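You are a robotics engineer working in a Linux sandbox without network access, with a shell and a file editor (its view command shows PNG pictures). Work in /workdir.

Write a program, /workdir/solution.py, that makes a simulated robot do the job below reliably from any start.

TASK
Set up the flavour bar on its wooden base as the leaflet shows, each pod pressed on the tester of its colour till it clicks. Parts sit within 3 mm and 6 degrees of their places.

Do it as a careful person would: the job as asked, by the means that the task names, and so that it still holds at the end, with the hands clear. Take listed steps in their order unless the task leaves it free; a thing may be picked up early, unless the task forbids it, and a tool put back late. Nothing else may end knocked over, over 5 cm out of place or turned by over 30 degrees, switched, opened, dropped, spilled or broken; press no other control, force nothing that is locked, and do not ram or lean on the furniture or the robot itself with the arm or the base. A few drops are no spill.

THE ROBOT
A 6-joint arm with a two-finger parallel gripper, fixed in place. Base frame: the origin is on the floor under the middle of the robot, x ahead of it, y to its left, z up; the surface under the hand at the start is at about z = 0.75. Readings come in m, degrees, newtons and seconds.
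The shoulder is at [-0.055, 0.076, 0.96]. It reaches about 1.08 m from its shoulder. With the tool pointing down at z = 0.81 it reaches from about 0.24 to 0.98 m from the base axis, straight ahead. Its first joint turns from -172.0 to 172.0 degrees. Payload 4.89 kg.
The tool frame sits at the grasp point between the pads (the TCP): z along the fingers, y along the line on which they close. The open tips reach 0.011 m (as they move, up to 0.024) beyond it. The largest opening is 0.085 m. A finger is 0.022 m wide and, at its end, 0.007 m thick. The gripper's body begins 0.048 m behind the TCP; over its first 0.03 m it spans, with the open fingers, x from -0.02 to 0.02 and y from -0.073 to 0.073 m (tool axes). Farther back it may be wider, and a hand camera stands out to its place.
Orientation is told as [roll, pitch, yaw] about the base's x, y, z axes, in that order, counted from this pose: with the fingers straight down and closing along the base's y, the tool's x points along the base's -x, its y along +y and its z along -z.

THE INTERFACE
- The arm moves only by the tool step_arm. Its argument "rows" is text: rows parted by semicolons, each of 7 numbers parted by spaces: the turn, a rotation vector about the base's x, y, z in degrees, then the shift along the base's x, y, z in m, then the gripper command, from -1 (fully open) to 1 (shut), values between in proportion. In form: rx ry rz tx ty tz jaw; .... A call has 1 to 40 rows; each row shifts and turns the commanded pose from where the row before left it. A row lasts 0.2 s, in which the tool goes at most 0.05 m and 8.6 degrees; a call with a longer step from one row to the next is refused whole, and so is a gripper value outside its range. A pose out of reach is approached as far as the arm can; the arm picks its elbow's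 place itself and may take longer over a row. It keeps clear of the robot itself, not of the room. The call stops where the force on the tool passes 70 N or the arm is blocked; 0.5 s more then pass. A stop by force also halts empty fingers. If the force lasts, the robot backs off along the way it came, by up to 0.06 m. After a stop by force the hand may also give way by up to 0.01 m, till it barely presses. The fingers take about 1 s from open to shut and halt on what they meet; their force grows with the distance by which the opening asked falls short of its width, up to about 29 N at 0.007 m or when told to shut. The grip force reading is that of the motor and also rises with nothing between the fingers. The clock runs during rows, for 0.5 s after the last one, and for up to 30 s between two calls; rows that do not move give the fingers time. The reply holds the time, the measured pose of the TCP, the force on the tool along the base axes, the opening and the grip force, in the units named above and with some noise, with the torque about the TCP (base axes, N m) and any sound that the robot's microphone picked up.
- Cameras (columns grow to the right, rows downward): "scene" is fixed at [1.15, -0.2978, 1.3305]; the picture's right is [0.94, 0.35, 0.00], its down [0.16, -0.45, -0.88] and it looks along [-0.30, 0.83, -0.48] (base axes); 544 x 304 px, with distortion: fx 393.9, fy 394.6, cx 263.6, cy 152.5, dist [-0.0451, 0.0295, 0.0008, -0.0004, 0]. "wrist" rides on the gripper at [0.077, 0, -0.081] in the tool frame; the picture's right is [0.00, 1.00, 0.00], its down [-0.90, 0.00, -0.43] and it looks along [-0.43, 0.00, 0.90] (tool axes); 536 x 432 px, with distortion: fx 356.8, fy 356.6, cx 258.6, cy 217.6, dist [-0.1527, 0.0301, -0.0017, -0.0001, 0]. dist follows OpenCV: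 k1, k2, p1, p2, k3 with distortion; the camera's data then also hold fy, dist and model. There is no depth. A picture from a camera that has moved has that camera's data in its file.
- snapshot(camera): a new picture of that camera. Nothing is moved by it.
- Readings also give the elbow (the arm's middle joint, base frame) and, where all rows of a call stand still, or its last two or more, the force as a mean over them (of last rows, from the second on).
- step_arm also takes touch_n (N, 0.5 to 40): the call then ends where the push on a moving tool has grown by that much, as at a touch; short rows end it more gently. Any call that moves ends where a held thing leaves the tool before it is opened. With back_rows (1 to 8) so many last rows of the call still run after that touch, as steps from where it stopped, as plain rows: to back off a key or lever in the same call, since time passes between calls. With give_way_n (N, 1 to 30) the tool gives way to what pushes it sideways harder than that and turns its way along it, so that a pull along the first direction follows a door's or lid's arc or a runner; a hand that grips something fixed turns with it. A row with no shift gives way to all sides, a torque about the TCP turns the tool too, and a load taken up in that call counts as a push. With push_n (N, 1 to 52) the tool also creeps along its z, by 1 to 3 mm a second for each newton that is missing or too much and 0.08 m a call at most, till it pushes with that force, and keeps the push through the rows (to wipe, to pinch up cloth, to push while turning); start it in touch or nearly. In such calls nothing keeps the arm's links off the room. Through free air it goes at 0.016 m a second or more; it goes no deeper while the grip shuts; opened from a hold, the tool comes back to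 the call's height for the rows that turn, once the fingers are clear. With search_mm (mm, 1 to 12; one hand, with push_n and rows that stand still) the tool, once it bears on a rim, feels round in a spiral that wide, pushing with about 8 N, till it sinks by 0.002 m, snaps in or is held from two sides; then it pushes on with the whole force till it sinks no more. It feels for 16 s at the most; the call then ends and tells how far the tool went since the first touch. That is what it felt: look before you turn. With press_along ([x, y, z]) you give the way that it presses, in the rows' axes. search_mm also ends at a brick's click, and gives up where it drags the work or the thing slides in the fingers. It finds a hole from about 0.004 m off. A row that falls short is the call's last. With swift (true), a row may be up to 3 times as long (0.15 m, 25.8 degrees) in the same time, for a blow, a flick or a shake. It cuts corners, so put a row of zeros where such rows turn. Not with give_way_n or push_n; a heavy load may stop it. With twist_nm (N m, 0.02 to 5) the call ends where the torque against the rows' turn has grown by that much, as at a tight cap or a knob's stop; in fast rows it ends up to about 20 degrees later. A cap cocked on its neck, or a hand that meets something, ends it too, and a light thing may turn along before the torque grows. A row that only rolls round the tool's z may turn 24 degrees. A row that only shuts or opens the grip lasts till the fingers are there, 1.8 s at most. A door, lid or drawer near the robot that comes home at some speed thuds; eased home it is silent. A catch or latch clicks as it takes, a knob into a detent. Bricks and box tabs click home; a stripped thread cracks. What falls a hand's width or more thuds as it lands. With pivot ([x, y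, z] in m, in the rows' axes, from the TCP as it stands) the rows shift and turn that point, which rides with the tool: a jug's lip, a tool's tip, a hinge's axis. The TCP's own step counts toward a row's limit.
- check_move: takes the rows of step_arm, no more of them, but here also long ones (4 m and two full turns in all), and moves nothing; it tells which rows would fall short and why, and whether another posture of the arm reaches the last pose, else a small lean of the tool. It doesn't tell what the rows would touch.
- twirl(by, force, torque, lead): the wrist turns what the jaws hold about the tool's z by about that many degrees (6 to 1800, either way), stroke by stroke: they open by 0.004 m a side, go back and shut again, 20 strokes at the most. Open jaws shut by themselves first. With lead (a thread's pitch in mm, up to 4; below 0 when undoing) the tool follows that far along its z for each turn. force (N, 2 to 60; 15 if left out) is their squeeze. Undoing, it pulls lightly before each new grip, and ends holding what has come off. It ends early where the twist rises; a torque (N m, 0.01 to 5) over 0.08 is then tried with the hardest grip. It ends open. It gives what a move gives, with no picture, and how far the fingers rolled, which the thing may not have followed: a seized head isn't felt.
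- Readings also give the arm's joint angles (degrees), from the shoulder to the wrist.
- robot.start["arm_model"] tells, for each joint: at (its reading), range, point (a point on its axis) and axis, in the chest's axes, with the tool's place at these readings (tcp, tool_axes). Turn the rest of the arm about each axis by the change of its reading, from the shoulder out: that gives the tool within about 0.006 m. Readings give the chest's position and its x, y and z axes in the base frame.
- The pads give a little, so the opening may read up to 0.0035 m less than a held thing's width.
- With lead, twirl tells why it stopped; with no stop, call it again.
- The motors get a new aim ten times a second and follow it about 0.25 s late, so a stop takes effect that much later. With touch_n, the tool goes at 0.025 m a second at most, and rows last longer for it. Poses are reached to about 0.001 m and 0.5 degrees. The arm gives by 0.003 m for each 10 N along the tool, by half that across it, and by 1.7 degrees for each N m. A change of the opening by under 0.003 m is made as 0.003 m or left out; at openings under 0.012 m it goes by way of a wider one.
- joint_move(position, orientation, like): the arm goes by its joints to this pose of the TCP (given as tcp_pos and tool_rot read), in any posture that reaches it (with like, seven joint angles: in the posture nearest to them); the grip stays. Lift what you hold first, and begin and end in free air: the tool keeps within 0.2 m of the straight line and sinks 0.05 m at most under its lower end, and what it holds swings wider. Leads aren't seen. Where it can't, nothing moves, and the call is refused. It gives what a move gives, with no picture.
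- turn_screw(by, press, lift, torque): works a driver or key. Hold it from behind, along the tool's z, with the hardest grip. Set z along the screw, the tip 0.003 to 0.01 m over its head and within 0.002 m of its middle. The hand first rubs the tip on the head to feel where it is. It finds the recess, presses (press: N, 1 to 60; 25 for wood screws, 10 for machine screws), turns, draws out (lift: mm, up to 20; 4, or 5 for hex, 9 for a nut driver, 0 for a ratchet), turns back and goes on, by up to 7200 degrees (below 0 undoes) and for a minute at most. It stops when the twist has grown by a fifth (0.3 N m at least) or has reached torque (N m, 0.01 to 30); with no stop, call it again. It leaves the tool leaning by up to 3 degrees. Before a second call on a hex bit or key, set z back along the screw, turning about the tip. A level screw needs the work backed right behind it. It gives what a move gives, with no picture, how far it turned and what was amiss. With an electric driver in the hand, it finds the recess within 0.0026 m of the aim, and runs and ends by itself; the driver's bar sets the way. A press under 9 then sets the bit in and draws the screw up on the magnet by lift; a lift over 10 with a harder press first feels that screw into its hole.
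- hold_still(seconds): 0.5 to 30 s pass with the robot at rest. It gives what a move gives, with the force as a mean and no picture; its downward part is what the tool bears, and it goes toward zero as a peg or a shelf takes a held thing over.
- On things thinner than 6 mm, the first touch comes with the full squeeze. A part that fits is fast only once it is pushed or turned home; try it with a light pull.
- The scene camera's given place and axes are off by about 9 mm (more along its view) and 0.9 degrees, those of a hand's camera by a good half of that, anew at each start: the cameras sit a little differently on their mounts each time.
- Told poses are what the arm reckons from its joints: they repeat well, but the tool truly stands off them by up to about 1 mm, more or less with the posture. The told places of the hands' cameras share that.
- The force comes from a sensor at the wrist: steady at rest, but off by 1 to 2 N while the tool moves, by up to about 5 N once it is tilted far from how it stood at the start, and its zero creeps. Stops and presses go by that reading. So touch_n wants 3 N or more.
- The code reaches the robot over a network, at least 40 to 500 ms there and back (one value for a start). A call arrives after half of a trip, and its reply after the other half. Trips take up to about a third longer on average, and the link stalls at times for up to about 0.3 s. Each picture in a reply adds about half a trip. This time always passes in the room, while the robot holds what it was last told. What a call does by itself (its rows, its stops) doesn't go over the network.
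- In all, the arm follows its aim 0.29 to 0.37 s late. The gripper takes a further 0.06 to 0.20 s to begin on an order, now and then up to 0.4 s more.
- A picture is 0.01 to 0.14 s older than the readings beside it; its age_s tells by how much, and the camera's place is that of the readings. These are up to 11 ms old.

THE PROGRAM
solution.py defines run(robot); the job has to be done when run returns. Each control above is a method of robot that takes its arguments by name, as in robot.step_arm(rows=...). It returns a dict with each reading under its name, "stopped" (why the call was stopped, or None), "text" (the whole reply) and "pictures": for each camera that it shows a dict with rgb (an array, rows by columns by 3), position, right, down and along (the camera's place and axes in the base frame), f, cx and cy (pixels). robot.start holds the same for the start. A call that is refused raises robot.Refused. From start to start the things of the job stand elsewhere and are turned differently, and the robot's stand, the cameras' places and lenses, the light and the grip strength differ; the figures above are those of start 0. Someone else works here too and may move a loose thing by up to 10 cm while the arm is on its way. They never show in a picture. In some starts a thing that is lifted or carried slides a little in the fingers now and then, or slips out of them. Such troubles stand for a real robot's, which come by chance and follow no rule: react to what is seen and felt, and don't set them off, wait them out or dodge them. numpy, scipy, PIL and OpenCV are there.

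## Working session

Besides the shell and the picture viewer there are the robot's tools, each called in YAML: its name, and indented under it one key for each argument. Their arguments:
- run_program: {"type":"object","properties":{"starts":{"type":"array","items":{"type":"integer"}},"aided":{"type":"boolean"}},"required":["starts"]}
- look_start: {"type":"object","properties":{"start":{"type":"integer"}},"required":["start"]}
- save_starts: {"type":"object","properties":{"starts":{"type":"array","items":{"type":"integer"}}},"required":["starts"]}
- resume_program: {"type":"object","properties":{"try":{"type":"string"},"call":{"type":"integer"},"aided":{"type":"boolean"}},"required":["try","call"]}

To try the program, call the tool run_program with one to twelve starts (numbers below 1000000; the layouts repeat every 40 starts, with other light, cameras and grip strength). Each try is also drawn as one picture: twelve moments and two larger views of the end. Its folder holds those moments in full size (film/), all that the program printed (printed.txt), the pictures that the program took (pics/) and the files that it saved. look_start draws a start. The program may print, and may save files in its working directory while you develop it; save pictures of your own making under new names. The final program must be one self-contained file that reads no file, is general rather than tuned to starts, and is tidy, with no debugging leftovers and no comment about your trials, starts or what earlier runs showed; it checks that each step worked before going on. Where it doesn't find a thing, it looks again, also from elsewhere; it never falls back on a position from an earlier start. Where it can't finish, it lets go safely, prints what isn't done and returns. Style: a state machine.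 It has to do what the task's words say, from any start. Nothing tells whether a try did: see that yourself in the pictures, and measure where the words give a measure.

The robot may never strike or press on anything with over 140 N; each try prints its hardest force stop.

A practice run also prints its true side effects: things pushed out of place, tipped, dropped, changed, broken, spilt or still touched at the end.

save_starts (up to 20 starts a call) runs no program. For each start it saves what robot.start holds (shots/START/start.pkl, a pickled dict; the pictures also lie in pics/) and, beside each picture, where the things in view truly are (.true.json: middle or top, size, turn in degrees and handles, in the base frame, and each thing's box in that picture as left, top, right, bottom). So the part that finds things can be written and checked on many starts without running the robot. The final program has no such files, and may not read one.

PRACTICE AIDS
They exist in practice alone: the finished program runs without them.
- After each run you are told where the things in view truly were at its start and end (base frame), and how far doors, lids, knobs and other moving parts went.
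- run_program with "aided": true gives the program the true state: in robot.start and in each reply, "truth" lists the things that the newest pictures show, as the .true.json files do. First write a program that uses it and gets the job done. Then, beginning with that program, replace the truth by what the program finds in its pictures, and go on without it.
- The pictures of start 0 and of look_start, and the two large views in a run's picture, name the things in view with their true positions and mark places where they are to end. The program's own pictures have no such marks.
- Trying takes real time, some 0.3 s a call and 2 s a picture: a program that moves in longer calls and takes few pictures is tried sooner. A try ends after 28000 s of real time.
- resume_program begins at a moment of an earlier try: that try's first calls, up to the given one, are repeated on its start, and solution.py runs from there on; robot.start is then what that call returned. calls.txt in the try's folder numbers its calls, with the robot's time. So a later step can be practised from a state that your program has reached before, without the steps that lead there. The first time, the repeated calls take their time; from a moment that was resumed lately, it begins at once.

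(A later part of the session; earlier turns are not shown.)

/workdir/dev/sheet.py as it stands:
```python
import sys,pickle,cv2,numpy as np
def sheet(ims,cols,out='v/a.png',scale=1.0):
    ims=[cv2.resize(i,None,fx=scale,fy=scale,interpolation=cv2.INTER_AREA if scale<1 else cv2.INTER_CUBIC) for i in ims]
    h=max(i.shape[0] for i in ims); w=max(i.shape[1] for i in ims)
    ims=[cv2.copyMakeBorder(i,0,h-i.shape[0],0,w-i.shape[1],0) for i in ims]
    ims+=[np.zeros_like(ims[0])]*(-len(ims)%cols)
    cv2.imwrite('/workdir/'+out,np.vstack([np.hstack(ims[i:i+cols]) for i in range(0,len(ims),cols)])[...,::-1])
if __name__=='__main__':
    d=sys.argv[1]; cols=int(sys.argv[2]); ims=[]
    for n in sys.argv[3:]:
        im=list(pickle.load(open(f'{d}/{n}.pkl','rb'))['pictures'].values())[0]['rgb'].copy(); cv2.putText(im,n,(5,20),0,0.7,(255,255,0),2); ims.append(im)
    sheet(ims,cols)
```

```bash
cd /workdir && cat src/p1_model.py src/p5_arm.py
```

```text
"""Set up the flavour bar: plates, testers, pods, posts and header, in the leaflet's order.

The hand camera is first calibrated on the holes of the wooden base. Every thing is then
kept as a few boxes whose pose is fitted to the pictures; grasps and paths are planned
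against these boxes. A state machine (Job) takes each part from look to check.
Lengths are in metres and angles in degrees; a pose is a 4 x 4 matrix.
"""
import itertools
from collections import Counter, namedtuple

import cv2
import numpy as np
from scipy.optimize import least_squares
from scipy.spatial.transform import Rotation

# ------------------------------------------------------------------ poses

UP = np.array([0.0, 0.0, 1.0])
DOWN_TOOL = np.diag([-1.0, 1.0, -1.0, 1.0])


def shift(x, y=None, z=None):
    T = np.eye(4)
    T[:3, 3] = x if y is None else (x, y, z)
    return T


def twist(v):
    """The pose made of a shift v[:3] and a rotation vector v[3:]."""
    T = shift(v[:3])
    T[:3, :3] = cv2.Rodrigues(np.radians(np.asarray(v[3:], float)))[0]
    return T


def untwist(T):
    return np.r_[T[:3, 3], Rotation.from_matrix(T[:3, :3]).as_rotvec(degrees=True)]


def turn(axis, angle):
    axis = np.eye(3)["xyz".index(axis)] if isinstance(axis, str) else np.asarray(axis)
    return twist(np.r_[0, 0, 0, axis * angle])


def inv(T):
    U = np.eye(4)
    U[:3, :3] = T[:3, :3].T
    U[:3, 3] = -U[:3, :3] @ T[:3, 3]
    return U


def rigid(T):
    """The pose without the rounding errors that pile up in its axes."""
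    U = T.copy()
    u, _, vt = np.linalg.svd(T[:3, :3])
    U[:3, :3] = u @ vt
    return U


def apply(T, points):
    return np.asarray(points) @ T[:3, :3].T + T[:3, 3]


def unit(v):
    return v / np.maximum(np.linalg.norm(v, axis=-1, keepdims=True), 1e-12)


def apart(A, B):
    """The distance and the angle between two poses."""
    v = untwist(inv(A) @ B)
    return np.linalg.norm(v[:3]), np.linalg.norm(v[3:])


def heading(direction):
    return np.degrees(np.arctan2(direction[1], direction[0]))


def tilt_of(direction):
    """The angle between a direction and straight up."""
    return np.degrees(np.arccos(np.clip(direction[2], -1, 1)))


# ------------------------------------------------------------------ the kit

TABLE_Z = 0.75
MAT = 0.003
HOLDERS = ("base", "tester rack", "plate rack")
FLAVOURS = ("tobacco", "menthol", "vanilla", "cherry")  # the leaflet's order, from the left

Box = namedtuple("Box", "centre size look radius")
Socket = namedtuple("Socket", "kind x y z depth mouth")  # z is the height of its mouth


def box(centre, size, look, radius=0.0):
    return Box(np.array(centre) / 1000, np.array(size) / 1000, look, radius / 1000)


def sockets(kind, xs, y, depth, mouth, z=0):
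    return [Socket(kind, x / 1000, y / 1000, z / 1000, depth / 1000, (mouth[0] / 1000, mouth[1] / 1000))
            for x in xs]


# The kit's sizes, in millimetres.
BASE_ROW, RACK_ROW = (-78, -26, 26, 78), (-69, -23, 23, 69)
SHAPES = {
    "base": [box((0, 0, -12), (230, 110, 24), "wood")],
    "tester rack": [box((0, -1.9, -9), (189.5, 129.6, 18), "grey")],
    "plate rack": [box((0, 4.5, -9), (189.6, 152, 18), "grey")],
    "plate": [box((0, 0, 0), (39.8, 3.7, 44), "flavour", 0.3)],
    "tester": [box((0, 0, 0), (23.8, 12.9, 78), "flavour", 2.8)],
    "pod": [box((0, 0, -1.75), (23.8, 12.8, 16.5), "flavour", 1.6),
            box((0, 0, 12), (19.8, 8.9, 11), "black", 2.8),
            box((0, 0, -13.5), (18, 7.6, 8), "black", 0.3)],
    "post": [box((0, 0, 0), (17.9, 14, 155), "metal", 0.5)],
    "header": [box((0, 0, 0), (170, 3.8, 60), "white", 0.3)],
}
SOCKETS = {
    "base": sockets("plate", BASE_ROW, -40, 12, (41.2, 5))
    + sockets("tester", BASE_ROW, -2, 17, (25.2, 14.2))
    + sockets("post", (-88, 88), 38.2, 19, (19.2, 15.2))
    + sockets("header", (0,), 38.2, 40, (171, 5), z=136),
    "tester rack": sockets("tester", RACK_ROW, 30, 14, (25.8, 14.8))
    + sockets("pod", RACK_ROW, -37, 8, (19.6, 9.6)),
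    "plate rack": sockets("plate", RACK_ROW, -51.5, 13, (41.7, 5.2))
    + sockets("post", (-45, 45), -0.3, 14, (19.9, 15.9))
    + sockets("header", (0,), 58.7, 13, (171.7, 5.2)),
    "tester": sockets("pod", (0,), 0, 8, (19, 9.3), z=39),
}


class Thing:
    """A part or a holder. Its pose is kept relative to what carries it."""

    def __init__(self, kind, flavour=None):
        self.kind, self.flavour = kind, flavour
        self.name = f"{flavour} {kind}" if flavour else kind
        self.boxes = [b._replace(look=flavour or b.look) if b.look == "flavour" else b
                      for b in SHAPES.get(kind, [])]
        self.sockets = SOCKETS.get(kind, [])
        self.size = 2 * np.max([abs(b.centre) + b.size / 2 for b in self.boxes] + [np.zeros(3)], 0)
        self.holder = self.socket = self.local = None

    @property
    def known(self):
        return self.local is not None and (self.holder is None or self.holder.known)

    @property
    def pose(self):
        return self.local if self.holder is None else self.holder.pose @ self.local

    @pose.setter
    def pose(self, T):
        self.local = rigid(T if self.holder is None else inv(self.holder.pose) @ T)

    def put(self, local, holder=None, socket=None):
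        self.local, self.holder, self.socket = None if local is None else rigid(local), holder, socket

    def seat(self, socket):
        """The pose, in the holder's frame, of this part when it is home in a socket."""
        return shift(socket.x, socket.y, socket.z - socket.depth + self.size[2] / 2)

    @property
    def root(self):
        return self if self.holder is None else self.holder.root

    def rides_on(self, other):
        return self is other or (self.holder is not None and self.holder.rides_on(other))

    def solids(self, T=None):
        T = self.pose if T is None else T
        return [(T @ shift(b.centre), b.size / 2) for b in self.boxes]

    def lowest(self, T=None):
        """The height of its lowest corner."""
        return min(P[2, 3] - abs(P[2, :3]) @ half for P, half in self.solids(T))


# ------------------------------------------------------------------ the robot's body

MAX_OPENING = 0.085
CAMERA_AT = np.array([0.077, 0.0, -0.081])
CAMERA_ALONG = unit(np.array([-0.43, 0.0, 0.903]))


def tip_reach(opening):
    """How far the fingertips stand beyond the TCP; they swing forward as they shut."""
    return np.sqrt(0.05715 ** 2 - (opening / 2 - 0.0055) ** 2) - 0.0325


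def hand_solids(opening):
    """The hand as boxes in the tool frame: eight for the fingers, then the body."""
    w, e = opening / 2, tip_reach(opening)
    spans = []
    for x, y0, y1, z0, z1 in ((0.011, w, w + 0.008, e - 0.016, e),
                              (0.011, w, w + 0.013, e - 0.038, e - 0.016),
                              (0.0195, w, w + 0.028, e - 0.05, e - 0.038),
                              (0.0195, min(w, 0.012), w + 0.035, e - 0.066, e - 0.05)):
        spans += [(-x, x, y0, y1, z0, z1), (-x, x, -y1, -y0, z0, z1)]
    half_span = 0.062 + 0.012 * opening / MAX_OPENING
    spans += [(-0.02, 0.02, -half_span, half_span, -0.095, -0.042),
              (-0.039, 0.039, -0.039, 0.039, -0.15, -0.062),
              (0.03, 0.108, -0.028, 0.028, -0.125, -0.06)]
    spans = np.array(spans).reshape(-1, 3, 2)
    return [(shift(s.mean(1)), (s[:, 1] - s[:, 0]) / 2) for s in spans]


def stack(solids):
    if not solids:
        return np.zeros((0, 4, 4)), np.zeros((0, 3))
    return np.array([s[0] for s in solids]), np.array([s[1] for s in solids])


def box_gaps(A, a_half, B, b_half, far=0.04):
    """For each box of one set, the least gap to any box of another (by separating axes)."""
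    least = np.full(len(A), far)
    extent_a = np.einsum("nij,nj->ni", abs(A[:, :3, :3]), a_half)
    extent_b = np.einsum("nij,nj->ni", abs(B[:, :3, :3]), b_half)
    rough = abs(A[:, None, :3, 3] - B[None, :, :3, 3]) - extent_a[:, None] - extent_b[None]
    i, j = np.nonzero(rough.max(-1) < far)
    Ra, Rb = A[i, :3, :3].transpose(0, 2, 1), B[j, :3, :3].transpose(0, 2, 1)
    crossed = np.cross(Ra[:, :, None], Rb[:, None]).reshape(-1, 9, 3)
    axes = unit(np.concatenate([Ra, Rb, crossed], 1))
    gaps = (abs(axes @ (A[i, :3, 3] - B[j, :3, 3])[..., None])
            - abs(axes @ A[i, :3, :3]) @ a_half[i][..., None]
            - abs(axes @ B[j, :3, :3]) @ b_half[j][..., None])
    np.minimum.at(least, i, gaps[..., 0].max(1))
    return least


class Kinematics:
    """The arm's posture for tool poses, from the link lengths in the robot's own model."""

    def __init__(self, start):
        model, chest = start["arm_model"], np.array(start["chest position"])
        points, axes = np.array(model["point"]) + chest, np.array(model["axis"])
        tcp = np.array(model["tcp"]) + chest

        def across(v, axis):
            return np.linalg.norm(np.cross(v, axis))

        self.shoulder = points[0]
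        self.upper = across(points[3] - points[1], axes[1])
        self.fore = across(points[4] - points[3], axes[1])
        self.tool = abs((tcp - points[5]) @ axes[6])
        wrist = tcp - self.tool * axes[6]
        self.side = (wrist - self.shoulder) @ axes[1]
        self.link = across(wrist - points[4], axes[1])
        self.roll_limit = model["range"][6][1] - 4

    def posture(self, tools):
        """For each pose: the reach to spare, the last joint's angle and points along the arm."""
        z = tools[:, :3, 2]
        wrist = tools[:, :3, 3] - self.tool * z
        w = wrist - self.shoulder
        radius = np.maximum(np.hypot(w[:, 0], w[:, 1]), self.side + 1e-3)
        q = np.arctan2(w[:, 1], w[:, 0]) - np.arcsin(self.side / radius)
        left = np.stack([-np.sin(q), np.cos(q), 0 * q], -1)
        across = np.cross(z, left)
        link = unit(across)
        knuckle = wrist - self.link * link
        forearm_end = knuckle - self.side * left
        span = forearm_end - self.shoulder
        d = np.linalg.norm(span, axis=1)
        sideways = (z * left).sum(1)  # the wrist folds onto itself one way, and loses a freedom the other
        spare = np.min([self.upper + self.fore - d, d - 0.25, 0.2 * (0.83 + sideways), 0.2 * (0.96 - sideways)], 0)
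        x = -tools[:, :3, 0]
        roll = np.degrees(np.arctan2(-(np.cross(x, link) * z).sum(1), (x * link).sum(1)))
        along = (d ** 2 + self.upper ** 2 - self.fore ** 2) / (2 * d)
        rise = np.sqrt(np.maximum(self.upper ** 2 - along ** 2, 0))
        elbow = self.shoulder + unit(span) * along[:, None] + np.cross(unit(span), left) * rise[:, None]
        chain = [wrist + 0.08 * z, wrist + 0.04 * z, wrist, knuckle + 0.05 * link, knuckle,
                 knuckle - 0.045 * link, knuckle - 0.07 * left, forearm_end, forearm_end - 0.03 * left]
        chain += [forearm_end + (elbow - forearm_end) * k for k in np.arange(0.15, 1, 0.14)]
        radii = np.array([0.045] * 2 + [0.055] * 7 + [0.045] * 7)
        return spare, roll, np.stack(chain, 1), radii

    def spare(self, tools):
        """The least reach to spare along a run of poses; below zero it can't be followed."""
        spare, roll, _, _ = self.posture(np.asarray(tools))
        if abs(roll).max() > self.roll_limit or abs(np.diff(roll)).max(initial=0) > 90:
            return -1.0
        return spare.min()


# ------------------------------------------------------------------ moving


class Trouble(Exception):
    """A step did not go as planned."""


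class Arm:
    """Sends rows to the robot and keeps count of the pose that it has been told."""

    def __init__(self, robot):
        self.robot, self.reply = robot, robot.start
        self.aim, self.jaw = self.pose, 1 - 2 * self.opening / MAX_OPENING
        self.heard = ""

    @property
    def pose(self):
        T = shift(np.array(self.reply["tcp_pos"], float))
        T[:3, :3] = Rotation.from_euler("xyz", self.reply["tool_rot"], degrees=True).as_matrix()
        return T @ DOWN_TOOL

    @property
    def opening(self):
        return max(0.0, self.reply["gripper_width"])

    def follow(self, poses, **options):
        """Go through the poses, one a row. True if the call ran to its end."""
        for first in range(0, len(poses), 40):
            rows = []
            for T in poses[first:first + 40]:
                rows.append(np.r_[untwist(T @ inv(self.aim))[3:], T[:3, 3] - self.aim[:3, 3], np.clip(self.jaw, -1, 1)])
                self.aim = rigid(T)
            text = ";".join(" ".join(f"{v:.6f}" for v in row) for row in rows)
            self.reply = self.robot.step_arm(rows=text, **options)
            self.heard += " " + str(self.reply.get("heard", ""))
            if self.reply["stopped"] or any(key.startswith("out of reach") for key in self.reply):
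                self.aim = self.pose
                return False
        return True

    def settle(self):
        """In free air the arm stands where it was told: correct the count by the reading."""
        error = untwist(inv(self.aim) @ self.pose)
        lost = np.linalg.norm(error[:3]) > 0.002 or np.linalg.norm(error[3:]) > 1
        self.aim = self.aim @ twist(error * (1.0 if lost else 0.3))

    def travel(self, legs):
        poses = [T for leg in legs for T in leg[1:] + leg[-1:]]
        if not self.follow(poses):
            raise Trouble(self.reply["stopped"] or "a pose was out of reach")
        if np.linalg.norm(self.reply["contact_force"]) > 10:
            raise Trouble("the hand has met something on its way")
        self.settle()

    def glide(self, goal, step=0.012):
        self.travel([line(self.aim, goal, step)])

    def feel(self, goal, force, step=0.003):
        """Go straight on until the goal or a touch. True at a touch."""
        start = self.aim
        if self.follow(line(start, goal, step)[1:], touch_n=force):
            return False
        way = unit(goal[:3, 3] - start[:3, 3])
        if self.reply["stopped"] and "as much as was asked" in self.reply["stopped"]:
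            self.aim = shift(way * (way @ (self.pose[:3, 3] - start[:3, 3]))) @ start
        return True

    def push(self, poses, force, direction):
        """Go through the poses while pressing along a direction."""
        self.follow(poses, push_n=force, press_along=[float(v) for v in direction])
        self.aim = self.pose

    def set_opening(self, opening):
        self.jaw = 1 - 2 * opening / MAX_OPENING
        self.follow([self.aim])

    def snapshot(self, lens):
        picture = self.robot.snapshot(camera="wrist")["pictures"]["wrist"]
        return View(picture, lens, self.pose, self.opening)
```

```bash
cd /workdir && cat src/p3a_vision.py
```

```text
# ------------------------------------------------------------------ vision

HUES = {"menthol": (210, 0.72), "cherry": (14, 0.8), "vanilla": (-80, 0.75),
        "tobacco": (-38, 0.33), "wood": (-54, 0.3), "ink": (123, 0.5)}  # direction and length of the chroma
GROOVES = [(x, 0.0, 0.0775, 0.007, 0.005) for x in (-0.0055, 0.0055)]
MARKS = {"plate": (1, 0.009), "tester": (1, 0.006), "post": (0, 0.058), "header": (1, -0.0235)}  # face, height

Edges = namedtuple("Edges", "points outward along looks weights")
Fit = namedtuple("Fit", "pose score count")


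def ramp(x, low, high):
    return np.clip((x - low) / (high - low), 0, 1)


def chroma(rgb):
    logs = np.log(np.maximum(rgb, 0) + 0.05)
    return logs[..., 0] - logs[..., 1], logs[..., 2] - logs[..., 1]


def likeness(rgb, look):
    """How much colours look like a material, from 0 to 1. The table top is (1, 1, 1)."""
    u, v = chroma(rgb)
    light = rgb.mean(-1)
    if look == "flavour":
        return np.max([likeness(rgb, f) for f in FLAVOURS], 0)
    if look in HUES:
        hue, length = HUES[look]
        off = abs((np.degrees(np.arctan2(v, u)) - hue + 180) % 360 - 180)
        return ramp(np.hypot(u, v), 0.3 * length, length) * ramp(off, 38, 16)
    if look == "black":
        return ramp(rgb.max(-1), 0.55, 0.28)
    neutral = ramp(np.hypot(u, v), 0.4, 0.2)
    if look in ("grey", "metal"):  # metal may mirror the lamps
        return neutral * np.maximum(ramp(light, 0.95, 0.72), 0.6 * (look == "metal")) * ramp(light, 0.1, 0.22)
    return neutral * ramp(light, 0.35, 0.7)


def contrast(a, b):
    """How much two colours differ, in all and in tint alone, and how bright they are."""
    scale = np.maximum(a, b).max(-1) + 0.1
    tint = np.hypot(*np.subtract(chroma(a), chroma(b)))
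    return np.hypot(np.linalg.norm(a - b, axis=-1) / scale, 0.7 * tint), tint, scale


class Lens:
    """What stays the same from picture to picture: the camera's mount and its white."""

    def __init__(self):
        self.mount = np.zeros(6)
        self.white = None


class View:
    """One picture, with its camera and the hand as it stood."""

    def __init__(self, picture, lens, tool, opening):
        self.lens, self.tool, self.opening = lens, tool, opening
        axes = np.array([picture[k] for k in ("right", "down", "along", "position")], float)
        self.told = rigid(np.vstack([axes.T, (0, 0, 0, 1)]))
        self.focal = np.array([picture["f"], picture.get("fy", picture["f"])])
        self.centre = np.array([picture["cx"], picture["cy"]])
        self.distortion = np.array(picture.get("dist", np.zeros(5)), float)
        raw = np.asarray(picture["rgb"], np.float32)
        self.shape = np.array(raw.shape[1::-1])
        pixels = raw[::4, ::4].reshape(-1, 3) + 1
        light = pixels.mean(1)
        bright = pixels[(light >= np.median(light)) & (pixels.max(1) < 254)]
        if lens.white is None:
            lens.white = np.median(bright / bright.mean(1, keepdims=True), 0)
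        neutral = np.hypot(*chroma(pixels / lens.white / 150)) < 0.25
        level = np.percentile(light[neutral] if neutral.any() else light, 75)
        self.rgb = (raw / (lens.white * level)).astype(np.float32)
        grain = np.sqrt(abs(cv2.cornerMinEigenVal(np.log(self.rgb.mean(-1) + 0.05), 5)))
        self.grain = cv2.GaussianBlur(grain, (0, 0), 1)
        self.smooth = ramp(cv2.erode(self.grain, np.ones((11, 11))), 0.05, 0.025)  # not amid the mat's weave

    @property
    def pose(self):
        return self.told @ twist(self.lens.mount)

    def project(self, points, camera=None):
        q = apply(inv(self.pose if camera is None else camera), points)
        xy = np.clip(q[..., :2] / np.maximum(q[..., 2:], 1e-3), -1.3, 1.3)
        x, y = xy[..., 0], xy[..., 1]
        k1, k2, p1, p2, k3 = self.distortion
        r2 = x * x + y * y
        radial = 1 + r2 * (k1 + r2 * (k2 + r2 * k3))
        bent = np.stack([x * radial + 2 * p1 * x * y + p2 * (r2 + 2 * x * x),
                         y * radial + 2 * p2 * x * y + p1 * (r2 + 2 * y * y)], -1)
        return bent * self.focal + self.centre

    def within(self, pixels, border=4):
        return ((pixels > border) & (pixels < self.shape - 1 - border)).all(-1)

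    def sample(self, pixels, image=None):
        pixels = pixels.astype(np.float32)
        return cv2.remap(self.rgb if image is None else image, pixels[..., 0], pixels[..., 1],
                         cv2.INTER_CUBIC, borderMode=cv2.BORDER_REPLICATE)

    def hand(self, grown=0.0012):
        """The fingers' boxes, a little larger than they are except between the pads."""
        return [(self.tool @ shift(0, np.sign(T[1, 3]) * grown, 0) @ T, half + grown)
                for T, half in hand_solids(self.opening)[:8]]

    def hidden(self, points, solids):
        """Which of the points lie behind one of the boxes."""
        T, half = stack(solids)
        if not len(T):
            return np.zeros(len(points), bool)
        start = np.einsum("pmi,mij->pmj", points[:, None] - T[:, :3, 3], T[:, :3, :3])
        ray = np.einsum("pi,mij->pmj", self.pose[:3, 3] - points, T[:, :3, :3]) + 1e-12
        a, b = (-half - start) / ray, (half - start) / ray
        enter, leave = np.minimum(a, b).max(-1), np.maximum(a, b).min(-1)
        return ((enter < leave) & (leave > 0) & (enter < 1)).any(1)

    def cover(self, solids):
        """The pixels that the boxes take up."""
        mask = np.zeros(self.shape[::-1], np.uint8)
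        grid = np.array(list(itertools.product(np.linspace(-1, 1, 3), repeat=3)))
        for T, half in solids:
            points = apply(T, grid * half)
            if apply(inv(self.pose), points)[:, 2].min() > 0.01:
                cv2.fillConvexPoly(mask, cv2.convexHull(np.rint(self.project(points)).astype(np.int32)), 1)
        return mask

    def ground(self, xs, ys, z, blind=None):
        """The picture laid out on a level plane, and where that is truly seen."""
        gx, gy = np.meshgrid(xs, ys)
        pixels = self.project(np.stack([gx, gy, np.full_like(gx, z)], -1))
        blind = self.cover(self.hand()) if blind is None else blind
        return self.sample(pixels), self.within(pixels, 1) & (self.sample(pixels, blind) == 0)


def outline(thing, things, eye, spacing):
    """Points on the thing's outline and on the rims of its open holes, in its own frame."""
    rows = []

    def add(middle, length, out, along, look, weight):
        n = int(np.clip(length / spacing, 1, 24))
        rows.extend((middle + ((k + 0.5) / n - 0.5) * length * along, out, along, look, weight * max(1, 4 / n))
                    for k in range(n))

    axes = np.eye(3)
    for b in thing.boxes:
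        inner = b.size / 2 - b.radius
        for k, s, t in itertools.product(range(3), (-1, 1), (-1, 1)):
            i, j = (k + 1) % 3, (k + 2) % 3
            corner = b.centre + s * inner[i] * axes[i] + t * inner[j] * axes[j]
            to_eye = eye - corner
            facing = np.array([s * to_eye[i], t * to_eye[j]]) / np.linalg.norm(to_eye)
            length = max(2 * inner[k] - 0.0015, 0.001)
            out = unit(np.cross(axes[k], to_eye))
            out = out * np.sign(out @ (s * axes[i] + t * axes[j]))
            if facing.prod() < 0:
                on_table = thing.kind in HOLDERS and corner[2] < b.centre[2]
                add(corner + b.radius * out, length, out, axes[k], b.look, 0.3 if on_table else 1.0)
            elif facing.min() > 0.15 and (b.size[k] < 0.005 or (b.look == "metal" and thing.holder is None)):
                add(corner, length, out, axes[k], "crease", 0.7)
    taken = [t.socket for t in things if t.holder is thing]
    holes = [(s.x, s.y, s.z) + s.mouth for s in thing.sockets
             if s not in taken and (s.z == 0 or s.kind == "pod")]
    for x, y, z, *size in holes + (GROOVES if thing.kind == "post" else []):
        for k, s in itertools.product((0, 1), (-1, 1)):
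            rim = np.array([x, y, z]) + s * size[1 - k] / 2 * axes[1 - k]
            if eye[2] - z > 0.25 * np.linalg.norm(eye - rim):
                near = (eye - rim)[1 - k] * s > 0
                weight = (1.0 if near else 0.6) * min(1.0, max(size[k] / spacing, 2) / 4)
                add(rim, size[k] - 0.002, s * axes[1 - k], axes[k], "hole", weight)
    return rows


def edges_of(view, thing, things):
    """The visible edge points of a thing and of all that rides on it, in the thing's frame."""
    eye = view.pose[:3, 3]
    present = [t for t in things if t.known]
    parts = [[] for _ in Edges._fields]
    for member in (t for t in present if t.rides_on(thing)):
        T = member.pose
        rows = outline(member, present, apply(inv(T), eye), 0.005 if member.kind in HOLDERS else 0.0025)
        if not rows:
            continue
        points, outward, along, looks, weights = (np.array(c) for c in zip(*rows))
        world = apply(T, points)
        beside = world + 0.001 * outward @ T[:3, :3].T
        others = [(P, half - 0.0003) for t in present if t is not member for P, half in t.solids()]
        own = [(P, half - 0.6 * b.radius - 0.0003) for (P, half), b in zip(member.solids(), member.boxes)]
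        seen = (view.within(view.project(world)) & ~view.hidden(world, others + own)
                & ~view.hidden(beside, view.hand() + others))
        rel = inv(thing.pose) @ T
        columns = (apply(rel, points), outward @ rel[:3, :3].T, along @ rel[:3, :3].T, looks,
                   weights * (1.0 if member is thing else 0.5))
        for part, column in zip(parts, columns):
            part.append(column[seen])
    return Edges(*(np.concatenate(p) for p in parts)) if parts[0] else None


class Profiles:
    """The picture across each predicted edge point: how edge-like it is at each offset."""

    STEP = 0.5

    def __init__(self, view, edges, T, reach):
        self.view, self.edges = view, edges
        world = apply(T, edges.points)
        self.pixels = view.project(world)
        tangent = unit(view.project(world + 1e-3 * edges.along @ T[:3, :3].T) - self.pixels)
        self.normals = np.c_[-tangent[:, 1], tangent[:, 0]]
        out = view.project(world + 1e-3 * edges.outward @ T[:3, :3].T) - self.pixels
        self.normals *= np.where((out * self.normals).sum(1) < 0, -1, 1)[:, None]
        steps = np.arange(-np.ceil(reach) - 2.5, np.ceil(reach) + 2.6, self.STEP)
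        spots = self.pixels[:, None] + self.normals[:, None] * steps[:, None]
        colours = np.maximum(sum(view.sample(spots + k * tangent[:, None]) for k in (-1, 0, 1)) / 3, 0)
        inner = (colours[:, :-10] + colours[:, 1:-9] + colours[:, 2:-8] + colours[:, 3:-7]) / 4
        outer = (colours[:, 10:] + colours[:, 9:-1] + colours[:, 8:-2] + colours[:, 7:-3]) / 4
        self.offsets = steps[5:-5]
        step, tint, scale = contrast(inner, outer)
        self.response = np.zeros_like(step)
        self.blends = np.zeros(len(step))  # how much the thing's own colour goes on beyond the edge
        for look in set(edges.looks):
            k = edges.looks == look
            strength, fitting = step[k], 1.0
            if look == "hole":
                strength = np.maximum((outer[k] - inner[k]).sum(-1), 0) / 1.7 / scale[k]
            elif look == "crease":
                fitting = ramp(tint[k], 0.8, 0.4)
            else:
                within, beyond = likeness(inner[k], look), likeness(outer[k], look)
                fitting = (0.08 + 0.92 * within) * (1 - 0.4 * beyond)
                if look in ("metal", "white"):
                    fitting *= 0.15 + 0.85 * np.clip(view.sample(spots[k, 5:-5], view.smooth), 0, 1)
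                if look in ("grey", "metal", "white"):
                    self.blends[k] = np.minimum(within, beyond)[:, len(self.offsets) // 2]
            self.response[k] = fitting * strength ** 2 / (strength ** 2 + 0.18 ** 2) * (0.8 + 0.2 * strength)
        self.slack = np.maximum(1.0, 0.0005 * view.focal[0] / np.linalg.norm(world - view.pose[:3, 3], axis=1))
        # Lenses blur in linear light, so that is where the true edge is steepest.
        linear = colours ** 2.2
        self.slope = np.linalg.norm((linear[:, 6:-4] - linear[:, 4:-6]) / (linear.mean(1, keepdims=True) + 0.02), axis=-1)

    def misfit(self, T, spots, camera=None):
        pixels = self.view.project(apply(T, self.edges.points), camera)
        return ((pixels - spots) * self.normals).sum(1)

    def locate(self, width):
        """The best edge near each point: its pixel, and how much to trust it."""
        rows = np.arange(len(self.pixels))
        peak = (self.response * np.exp(-0.5 * (self.offsets / width) ** 2)).argmax(1)
        index = np.arange(len(self.offsets))
        near = abs(index - peak[:, None]) <= 3
        j = np.clip((self.slope * near).argmax(1), 1, len(index) - 2)
        a, b, c = (self.slope[rows, j + k] for k in (-1, 0, 1))
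        summit = (b >= a) & (b >= c)
        offset = self.offsets[j] + summit * self.STEP * (a - c) / (2 * (a - 2 * b + c) - 1e-9)
        return self.pixels + self.normals * offset[:, None], self.response[rows, peak] * summit, offset


def fit(views, thing, things, spread, frame=None):
    """Fit a thing's pose to pictures. spread is how far off it may be, along and about frame's axes."""
    start, kept = thing.pose, thing.local
    frame = start if frame is None else frame
    spread = np.array(spread, float)
    random = np.random.default_rng(0)

    def posed(x):
        return frame @ twist(x * spread) @ inv(frame) @ start

    def profiles(x, reach):
        thing.pose = T = posed(x)
        found = [(v, edges_of(v, thing, things)) for v in views]
        thing.local = kept
        found = [Profiles(v, e, T, reach) for v, e in found if e is not None and len(e.points)]
        slopes = [np.stack([p.misfit(posed(x + 0.01 * d), p.pixels) / 0.01 for d in np.eye(6)], 1)
                  for p in found]
        return found, np.concatenate(slopes + [np.zeros((0, 6))])

    x = np.zeros(6)
    found, J = profiles(x, 1)
    if len(J) < 8:
        return Fit(start, 0.0, len(J))
    scatter = np.percentile(np.linalg.norm(J, axis=1), 90)
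    for share in [s for s in (1.0, 0.35, 0.12) if s * scatter > 0.7]:
        found, J = profiles(x, min(3 * share * scatter, 45) + 2)
        if len(J) < 8:
            break
        response = np.concatenate([p.response * p.edges.weights[:, None] for p in found]).astype(np.float32)
        blur = max(1.0, 0.35 * share * scatter)
        response = cv2.dilate(response, np.ones((1, 2 * int(blur) + 1), np.uint8))
        response = cv2.GaussianBlur(response, (0, 1), blur)
        steps = np.r_[np.zeros((1, 6)), random.normal(size=(2500, 6)) * share * 1.2]
        for narrow in (0.3, 0.1, None):
            index = np.rint(steps @ J.T / Profiles.STEP).astype(int) + response.shape[1] // 2
            scores = response[np.arange(len(J)), np.clip(index, 0, response.shape[1] - 1)].mean(1)
            steps = steps[np.argsort(-scores + 0.004 * ((x + steps) ** 2).sum(1))[:10]]
            if narrow:
                steps = np.r_[steps, np.repeat(steps, 80, 0) + random.normal(size=(800, 6)) * share * narrow]
        x = x + steps[0]
    for width in (2.0, 1.3, 1.0):
        found, J = profiles(x, 2 * width + 1)
        if len(J) < 8:
            return Fit(start, 0.0, len(J))
        trust, offset = (np.concatenate(c) for c in zip(*(p.locate(width)[1:] for p in found)))
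        weights = np.concatenate([p.edges.weights for p in found])
        step = np.zeros(6)
        for _ in range(8):
            w = weights * trust / (1 + ((offset - J @ step) / (0.6 * width)) ** 2) ** 2
            information = J.T @ (J * w[:, None]) + np.eye(6)
            step = np.linalg.solve(information, J.T @ (w * offset) - x)
        x = x + step
    slack, blends = (np.concatenate(c) for c in zip(*((p.slack, p.blends) for p in found)))
    agrees = ramp(trust, 0.07, 0.27) * ramp(abs(offset - J @ step) / slack, 1.6, 0.8)
    return Fit(posed(x), float(agrees @ weights / ((1 - 0.5 * blends * (1 - agrees)) @ weights)), len(J))


def colour_match(view, thing, things):
    """How well the thing's visible faces show their colours, from 0 to 1."""
    solids = [(P, half - 0.0003) for t in things if t.known for P, half in t.solids()] + view.hand()
    shown, seen = Counter(), Counter()
    for b in thing.boxes:
        eye = apply(inv(thing.pose), view.pose[:3, 3]) - b.centre
        points, weights = [], []
        for k, u, v in itertools.product(range(3), np.linspace(-0.85, 0.85, 7), np.linspace(-0.7, 0.7, 5)):
            points.append(b.centre + np.roll([np.sign(eye[k]), u, v], k) * b.size / 2)
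            weights.append(b.size.prod() * max(0.0, abs(eye[k]) / b.size[k] - 0.5))
        world = apply(thing.pose, points)
        pixels = view.project(world)
        visible = np.array(weights) * (view.within(pixels) & ~view.hidden(world, solids))
        shown[b.look] += likeness(view.sample(pixels[None])[0], b.look) @ visible
        seen[b.look] += visible.sum() + 0.1 * sum(weights)
    own, *others = (float(shown[look] / seen[look]) for look in seen)
    return own * min([1.0] + [0.4 + match for match in others])


def spill(view, thing):
    """How much of the thing's colour shows just outside its outline, from 0 to 1."""
    inside = view.cover(thing.solids())
    ring = cv2.dilate(inside, np.ones((13, 13))) > cv2.dilate(inside, np.ones((4, 4)))
    return float(likeness(view.rgb[ring], thing.boxes[0].look).mean()) if ring.any() else 0.0


def calibrate(views, poses, base, things):
    """Find the camera's mount and the base's pose from views in which the base was fitted."""
    lens = views[0].lens
    cameras = [v.pose for v in views]
    for width in (1.5, 1.0):
        sightings = []
        for view, T in zip(views, poses):
            base.pose = T
            p = Profiles(view, edges_of(view, base, things), T, 4)
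            spots, trust, _ = p.locate(width)
            sightings.append((p, spots, np.sqrt(trust * p.edges.weights)))
        start = base.pose
        scale = np.array([0.004] * 3 + [0.6] * 3 + [0.02] * 3 + [3.0] * 3)

        def residuals(x):
            T = start @ twist(x[6:] * scale[6:])
            mount = twist(x[:6] * scale[:6])
            rows = [p.misfit(T, spots, p.view.told @ mount) * w for p, spots, w in sightings]
            return np.concatenate(rows + [x, [(T[2, 3] - TABLE_Z - 0.0255) / 0.002]])

        x = least_squares(residuals, np.r_[lens.mount / scale[:6], np.zeros(6)]).x
        x = least_squares(residuals, x, loss="soft_l1", f_scale=0.4).x
        lens.mount, base.pose = x[:6] * scale[:6], start @ twist(x[6:] * scale[6:])
        poses = [v.pose @ inv(camera) @ T for v, camera, T in zip(views, cameras, poses)]
        cameras = [v.pose for v in views]
    return poses


def template(holder, things, rest):
    """Where, seen from above, which material should and should not be: rows of (points, look, weight)."""
    top = holder.boxes[0]
    grid = np.array(list(itertools.product(np.linspace(-1, 1, 10), np.linspace(-1, 1, 10), [0])))
    border = grid[abs(grid).max(1) == 1]
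    rows = [(grid * 0.4 * top.size + top.centre * (1, 1, 0), top.look, 1.0),
            (border * (top.size / 2 + 0.012) + top.centre * (1, 1, 0), top.look, -0.7)]
    riders = [t for t in things if t is not holder and t.known and t.rides_on(holder)]
    coloured = [t for t in riders if t.boxes[0].look in FLAVOURS + ("flavour",)]
    for t in coloured:
        points = [(x * t.size[0], 0, z * t.size[2]) for x in (-0.3, 0, 0.3) for z in (0, 0.2, 0.4)]
        rows.append((apply(inv(holder.pose) @ t.pose, points), t.boxes[0].look, 1.5 / max(len(coloured), 3)))
    empty = [s for s in holder.sockets if s.z == 0 and s not in [t.socket for t in riders]]
    for s in empty:
        rows.append(([(s.x + x * s.mouth[0], s.y, 0) for x in (-0.3, 0, 0.3)], "hole", 1.2 / max(len(empty), 6)))
    return [(apply(rest, points), look, weight) for points, look, weight in rows]


def candidates(view, holder, things, rest, centre, radius, count=3):
    """The likeliest poses of the base or a rack near a point; rest is its pose at the origin, unturned."""
    cell = 0.003
    rows = template(holder, things, rest)
    pad = int(max(np.linalg.norm(p[:, :2], axis=1).max() for p, _, _ in rows) / cell) + 2
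    n = 2 * int(radius / cell) + 1
    ticks = (np.arange(n + 2 * pad) - pad - n // 2) * cell
    blind = view.cover(view.hand() + [s for t in things if t.known and not t.rides_on(holder) for s in t.solids()])
    planes, maps = {}, {}

    def layer(look, level):
        if level not in planes:
            planes[level] = view.ground(centre[0] + ticks, centre[1] + ticks, level * 0.004, blind)
        if (look, level) not in maps:
            rgb, seen = planes[level]
            if look == "hole":
                light = rgb.mean(-1)
                value = ramp(light / (cv2.morphologyEx(light, cv2.MORPH_CLOSE, np.ones((9, 9))) + 0.02), 0.85, 0.5)
            else:
                value = likeness(rgb, look)
            maps[look, level] = cv2.GaussianBlur(np.where(seen, value, 0.25).astype(np.float32), (0, 0), 0.8)
        return maps[look, level]

    best, best_yaw = np.full((n, n), -9.0, np.float32), np.zeros((n, n))
    for yaw in range(0, 360, 4):
        total = np.zeros((n, n), np.float32)
        for points, look, weight in rows:
            for x, y, z in apply(turn("z", yaw), points):
                i, j = pad + int(round(y / cell)), pad + int(round(x / cell))
                total += np.float32(weight / len(points)) * layer(look, int(round(z / 0.004)))[i:i + n, j:j + n]
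        best_yaw[total > best] = yaw
        best = np.maximum(best, total)
    found = []
    for _ in range(count):
        i, j = np.unravel_index(best.argmax(), best.shape)
        T = shift(centre[0] + ticks[pad + j], centre[1] + ticks[pad + i], 0) @ turn("z", best_yaw[i, j]) @ rest
        found.append((float(best[i, j]), T))
        cv2.circle(best, (int(j), int(i)), int(0.02 / cell), -9.0, -1)
    return found


def bare_spot(view, things, centre):
    """The point of plain table top near a point that has most room round it, and that room."""
    cell = 0.002
    ticks = np.arange(-100, 101) * cell
    blind = view.cover(view.hand(0.004) + [s for t in things if t.known for s in t.solids()])
    rgb, seen = view.ground(centre[0] + ticks, centre[1] + ticks, TABLE_Z, blind)
    rgb = cv2.GaussianBlur(np.maximum(rgb, 0), (0, 0), 0.8)
    relief = cv2.morphologyEx(np.log(rgb.mean(-1) + 0.05), cv2.MORPH_GRADIENT, np.ones((3, 3)))
    plain = np.pad(seen & (likeness(rgb, "white") > 0.2) & (relief < 0.09), 1)
    room = cv2.distanceTransform(plain.astype(np.uint8), cv2.DIST_L2, 5)[1:-1, 1:-1] * cell
    i, j = np.unravel_index((np.minimum(room, 0.1) - 0.1 * np.hypot(ticks, ticks[:, None])).argmax(), room.shape)
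    return np.array([centre[0] + ticks[j], centre[1] + ticks[i], TABLE_Z]), float(room[i, j])
```

```bash
cd /workdir && cat src/p4_scene.py; cat dev/bench.py
```

```text
# ------------------------------------------------------------------ knowing where things are

SEEN = 0.45  # the share of a thing's edges that has to agree with the picture
SURE = 0.6  # the same, for a part to count as set
REACH = 1.06

# How far a pose may be off, along and about its three axes.
GUESSED = (0.007, 0.007, 0.004, 1.0, 1.0, 2.5)
TRACKED = (0.002, 0.002, 0.001, 0.2, 0.2, 1.0)
SOCKETED = (0.0007, 0.0005, 0.0005, 1.0, 1.0, 1.0)
RELEASED = (0.001, 0.001, 0.004, 1.5, 1.5, 1.5)
LYING = (0.002, 0.002, 0.0015, 3.0, 3.0, 4.0)
RESTING = (0.004, 0.004, 0.0012, 1.2, 1.2, 6.0)
PROPPED = (0.006, 0.006, 0.006, 5.0, 5.0, 2.0)
STILL = (0.001, 0.001, 0.0007, 1.0, 1.0, 2.0)
GRIPPED = (0.0005, 0.0006, 0.0004, 0.3, 0.5, 0.3)
SLID = (0.004, 0.0006, 0.004, 0.3, 6.0, 0.3)
SLIPPING = (0.008, 0.0006, 0.008, 0.3, 14.0, 0.3)


class Scene:
    """The things of the job, and what the pictures tell about their poses."""

    def __init__(self):
        self.lens = Lens()
        self.hand, self.base = Thing("hand"), Thing("base")
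        self.racks = [Thing("tester rack"), Thing("plate rack")]
        self.parts = [Thing(kind, flavour) for kind in ("plate", "tester", "pod") for flavour in FLAVOURS]
        self.parts += [Thing("post"), Thing("post"), Thing("header")]
        self.things = [self.hand, self.base] + self.racks + self.parts
        for rack in self.racks:
            for socket in rack.sockets:
                if socket.kind != "pod":
                    stand_in = Thing(socket.kind)
                    stand_in.put(stand_in.seat(socket), rack, socket)
                    self.things.append(stand_in)

    def riders(self, holder):
        return [t for t in self.things if t.holder is holder]

    def refine(self, views, thing, spread, frame=None, least=SEEN):
        """Fit a thing's pose anew. False, with nothing changed, if the pictures don't show it there."""
        result = fit(views, thing, self.things, spread, frame)
        if result.score >= least:
            thing.pose = result.pose
        return result.score >= least

    def discover(self, view, holder, centre, radius):
        """Look for the base or a rack, in any place and turn, round a point."""
        best, best_merit = holder.local, 0.0
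        holder.put(self.rest(holder))
        for likeliness, T in candidates(view, holder, self.things, holder.pose, centre, radius):
            holder.put(T)
            result = fit([view], holder, self.things, GUESSED)
            holder.put(result.pose)
            shown = colour_match(view, holder, self.things)
            merit = result.score + shown + 0.5 * likeliness
            if result.score >= SEEN and result.count >= 25 and shown > 0.35 and merit > best_merit:
                best, best_merit = result.pose, merit
        holder.put(best)
        return best_merit > 0

    def free_sockets(self, kind, holders):
        return [(holder, socket) for holder in holders if holder.known for socket in holder.sockets
                if socket.kind == kind and socket not in [t.socket for t in self.riders(holder)]]

    def seek(self, views, part, shunned=()):
        """Look for a part in the free sockets of its kind and anywhere else, but not at the shunned poses."""
        options, guesses = [], [(0.5, part.pose)] if part.known else []
        part.put(None)
        holders = [t for t in self.things if t.known and t.root is not self.hand]
        for holder, socket in self.free_sockets(part.kind, holders):
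            part.put(part.seat(socket), holder, socket)
            if max(colour_match(view, part, self.things) for view in views) > 0.35:
                result = fit(views, part, self.things, RELEASED, self.foot(part))
                part.pose = result.pose
                if result.score >= SEEN:
                    options.append((self.evidence(views, part, result) + 0.8 * result.score, part.local, holder, socket))
        part.put(None)
        for merit, T in guesses + sightings(views, part, self.things):
            if merit > 0.42 and np.hypot(*T[:2, 3]) < REACH and not any(apart(T, S)[0] < 0.006 for S in shunned):
                part.put(T)
                result, evidence = self.measure(views, part, thorough=False)
                if result.score >= SEEN:
                    options.append((evidence + merit, part.pose, None, None))
        part.put(*max(options, key=lambda option: option[0], default=(0.0, None))[1:])
        return part.known

    def evidence(self, views, part, result):
        """How much speaks for a fitted part: its edges, its colours and its marks, and that there is room for it."""
        marks = sum(right_way_up(view, part, self.things) for view in views)
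        colours = np.mean([0.5 * colour_match(view, part, self.things) - (part.flavour is not None) * spill(view, part)
                           for view in views])
        others = stack([s for t in self.things if t.known and not t.rides_on(part) for s in t.solids()])
        overlap = -min(part.lowest() - TABLE_Z, box_gaps(*stack(part.solids()), *others).min()) * (part.socket is None)
        return result.score + colours + np.clip(marks, -0.2, 0.2) - 0.3 * ramp(overlap, 0.002, 0.008)

    def rest(self, holder):
        """The pose of the base or a rack on the mat, unturned at the origin."""
        return shift(0, 0, TABLE_Z + MAT + holder.boxes[0].size[2])

    def confirm(self, view, holder):
        """Fit the base or a rack anew where it was. The racks stand level on the mat."""
        if holder in self.racks:
            T = holder.pose
            holder.pose = shift(*T[:2, 3], 0) @ turn("z", heading(T[:, 0])) @ self.rest(holder)
        return self.refine([view], holder, TRACKED)

    def track(self, view, holder):
        """Find the base or a rack again, where it was or near there."""
        return self.confirm(view, holder) or (
            self.discover(view, holder, holder.pose[:2, 3], 0.13) and self.confirm(view, holder))

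    def take_stock(self, view, rack):
        """Tell by colour which part stands in which of the rack's sockets."""
        stand_ins = [t for t in self.riders(rack) if t not in self.parts]
        matches = []
        for socket in rack.sockets:
            others = [t for t in self.things if t.socket is not socket]
            for k, part in enumerate(self.parts):
                if part.kind == socket.kind and not part.known:
                    probe = Thing(part.kind, part.flavour)
                    probe.put(probe.seat(socket), rack, socket)
                    matches.append((colour_match(view, probe, others + [probe]), k, socket))
        for stand_in in stand_ins:
            self.things.remove(stand_in)
        for match, k, socket in sorted(matches, reverse=True):
            part = self.parts[k]
            if match > 0.25 and not part.known and socket not in [t.socket for t in self.riders(rack)]:
                part.put(part.seat(socket), rack, socket)

    def foot(self, part):
        return part.pose @ shift(0, 0, 0.006 - part.size[2] / 2)

    def refine_socketed(self, views, part, released=False):
        """Fit a part that stands in a socket, where it has a little play, or may stand proud if just released."""
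        part.local = part.seat(part.socket) @ turn("z", 180 * (part.local[0, 0] < 0))
        spread, least = (RELEASED, SURE) if released else (SOCKETED, SEEN)
        return self.refine(views, part, spread, self.foot(part), least)

    def guesses(self, part, T):
        """A pose of a loose part, and those near it in which it lies propped or flat, with spread and likeliness."""
        def level(normal, axis):
            normal = normal * np.sign(normal[2])
            upright = unit(UP - axis * axis[2])
            angle = np.degrees(np.arctan2(np.linalg.norm(np.cross(normal, upright)), normal @ upright))
            return turn(unit(np.cross(normal, upright)), angle) @ shift(-T[:3, 3]) @ T

        found, floor = [(T, LYING, 0.0)], TABLE_Z + MAT / 2
        for holder in [self.base] + self.racks:
            if holder.known and np.less(abs(apply(inv(holder.pose), T[:3, 3])), holder.size / 2 + UP).all():
                floor = holder.pose[2, 3]
        for k in np.nonzero(abs(T[2, :3]) > 0.5)[0]:
            R = level(T[:3, k], 0 * UP)
            if abs(floor - part.lowest(R) - T[2, 3]) < 0.015:
                found.append((shift(*T[:2, 3], floor - part.lowest(R)) @ R, RESTING, 0.1))
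            if k != 2 and part.kind in ("tester", "post"):
                found.append((shift(T[:3, 3]) @ level(T[:3, k], T[:3, 2]), PROPPED, 0.06))
        return found

    def best_fit(self, views, part, changes):
        """Fit a loose part from each of some changes of its pose. The best fit and its merit."""
        middle, results = shift(part.boxes[0].centre), []
        for T in [part.pose @ middle @ change @ inv(middle) for change in changes]:
            for part.pose, spread, likeliness in self.guesses(part, T):
                result = fit(views, part, self.things, spread, None if spread is PROPPED else shift(part.pose[:3, 3]))
                part.pose = result.pose
                likeliness += 0.05 * result.pose[2, 2] * (part.kind != "pod")
                results.append((result, self.evidence(views, part, result) + likeliness))
        result, merit = max(results, key=lambda r: r[1])
        part.pose = result.pose
        return result, merit

    def measure(self, views, part, thorough=True):
        """Fit a loose part, and tell apart its like sides and its two ends."""
        quarter = {"plate": "y", "pod": "x", "post": "z"}.get(part.kind)
        alike = [turn(quarter or "z", side) @ turn("y", end) for side in (0, 90)[:1 + bool(quarter)] for end in (0, 180)]
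        turns = [turn("z", a) for a in (0, -20, 20, -45, 45)] + [turn(k, a) for k in "xy" for a in (-12, 12)]
        slides = [shift(np.eye(3)[part.size.argmax()] * s * part.size.max()) for s in (-0.08, 0.08)]
        best = self.best_fit(views, part, alike)
        for _ in range(3 * thorough):
            self.best_fit(views, part, turns + slides)
            last, best = best, max(best, self.best_fit(views, part, alike), key=lambda r: r[1])
            part.pose = best[0].pose
            if best[1] < last[1] + 0.02:
                break
        return best

    def still_there(self, view, part, earlier):
        """Whether a new picture shows a loose part where the earlier ones did; its pose is fitted to them all."""
        frame = shift(part.pose[:3, 3])
        result = fit([view], part, self.things, STILL, frame)
        return (result.score >= SEEN - 0.08 or result.count < 12) and self.refine(earlier + [view], part, STILL, frame)

    def refine_held(self, view, part, suspect=False):
        """Fit the part in the fingers, in case it has slid. False if there is no telling how it is held."""
        def doubted(spread, doubt):
            result = fit([view], part, self.things, spread, view.tool)
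            return result._replace(score=result.score - max(doubt, 0.25 * (apart(part.pose, result.pose)[1] > 10)))

        firm, slid = doubted(GRIPPED, 0.0), doubted(SLID, 0.0)
        best = slid if slid.score > firm.score + (0.04 if suspect else 0.1) else firm
        if best.score < SEEN:
            best = max(best, doubted(SLIPPING, 0.2), key=lambda result: result.score)
        if best.score >= SEEN:
            part.pose = best.pose
        return best.score >= 0.27 or firm.count < 12


import sys,glob,pickle,time;sys.path[:0]=['/workdir','/workdir/dev']
import sol as S,numpy as np,cv2
from sheet import sheet
class R: start=pickle.load(open('/workdir/shots/0/start.pkl','rb'))
def load(f):
    b=pickle.load(open(f,'rb')); c=b['c']; j=S.Job(R); T=j.scene.things; del T[19:]
    for t,(k,fl,local,h,sk) in zip(T,c['things']): t.put(local,None if h is None else T[h],None if sk is None else T[h].sockets[sk])
    j.scene.lens.mount,j.scene.lens.white=c['mount'],c['white']; j.part=T[c['part']]
    V=[S.View(p,j.scene.lens,tool,w) for p,tool,w in b['pics']]; j.scene.hand.put(V[-1].tool)
    for h in j.scene.racks+[j.scene.base]:
        if f.endswith('s.pkl'): j.scene.confirm(max(V,key=lambda v:v.within(v.project(h.pose[:3,3]),60)),h)
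    t=b['truth']
    if t and sum(v.within(v.project(np.array(t['centre'])),15) for v in V)<2: t=None
    return j,V,t
def err(p,t):
    if t is None: return None
    lo=p.lowest(); hi=2*p.pose[2,3]-lo
    return np.linalg.norm(p.pose[:3,3]-t['centre'])*1e3,abs(S.tilt_of(p.pose[:3,2])-t['tilt']),abs((hi-lo)-np.diff(t['foot_top_z'])[0])*1e3
def files(kind,args): return [f for f in sorted(glob.glob('/workdir/dev/bench/*_%s.pkl'%kind)) if not args or any(a in f or (a.isalpha() and a in pickle.load(open(f,'rb'))['name']) for a in args)]
def overlay(v,p,txt='',size=230):
    im=(255*np.clip(v.rgb/1.25,0,1)**0.8).astype(np.uint8); z=3; im=cv2.resize(im,None,fx=z,fy=z,interpolation=cv2.INTER_CUBIC)
    if not p.known: return cv2.resize(im,(size,size),interpolation=cv2.INTER_AREA)
    P=np.concatenate([v.project(S.apply(T,S.CORNERS*h)) for T,h in p.solids()]); Q=np.rint((P+0.5)*z-0.5).astype(int)
    for k in range(len(p.boxes)):
        for a,b in S.BOX_EDGES: cv2.line(im,tuple(map(int,Q[8*k+a])),tuple(map(int,Q[8*k+b])),(255,0,255),1,cv2.LINE_AA)
    cv2.circle(im,tuple(int(x*z) for x in v.project(S.apply(p.pose,S.UP*p.size[2]/2))),5,(0,255,255),-1)
    c=Q.mean(0); r=max(np.ptp(Q,axis=0).max()*0.7,90); M=np.array([[1,0,r-c[0]],[0,1,r-c[1]]],float)
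    im=cv2.resize(cv2.warpAffine(im,M,(int(2*r),int(2*r))),(size,size),interpolation=cv2.INTER_AREA); cv2.putText(im,txt,(3,14),0,0.45,(0,0,255),1); return im
if __name__=='__main__':
    kind=sys.argv[1]; ims=[]; good=n=0; seen=[]; oks=[]
    for f in files(kind,sys.argv[2:]):
        j,V,t=load(f); p=j.part; tag=f.split('/')[-1][4:-6]; t0=time.time()
        names=all(a.isalpha() for a in sys.argv[2:])
        if t and names and sum(x==t for x in seen)>=2: continue
        seen.append(t)
        if kind=='i':
            e0=err(p,t)
            if e0 is None or e0[0]>25: continue
            q=j.scene.measure(V,p)[0].score; s='%.2f'%q
        else:
            p.put(None); s=''
            if j.scene.seek(V,p): s='sock' if p.socket else '%.2f/%.2f'%(lambda r:(r[0].score,r[1]))(j.scene.measure(V,p))
            if p.known and not p.socket: s+=' m%.2f'%sum(S.right_way_up(v,p,j.scene.things) for v in V)
        e=err(p,t) if p.known else None; ok=(e is not None and e[0]<2.5+2*(kind=='s') and e[1]<5+3*(kind=='s') and e[2]<3+2*(kind=='s')) or (t is None and not p.known); n+=1; good+=ok
        if ok and p.known and p.kind in('post','header'): oks.append(p.kind[0]+s)
        if not ok or not names:
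            print(tag,p.name,s,'none' if not p.known else 'FALSE' if e is None else 'e%.0f t%.0f h%.0f'%e,t and 'z%.0f t%d'%(t['centre'][2]*1e3-750,t['tilt']),'%.0fs'%(time.time()-t0),flush=True); ims+=[overlay(v,p,tag) for v in V]
    print(good,'of',n,*oks)
    if ims: sheet(ims[:36],6)
```

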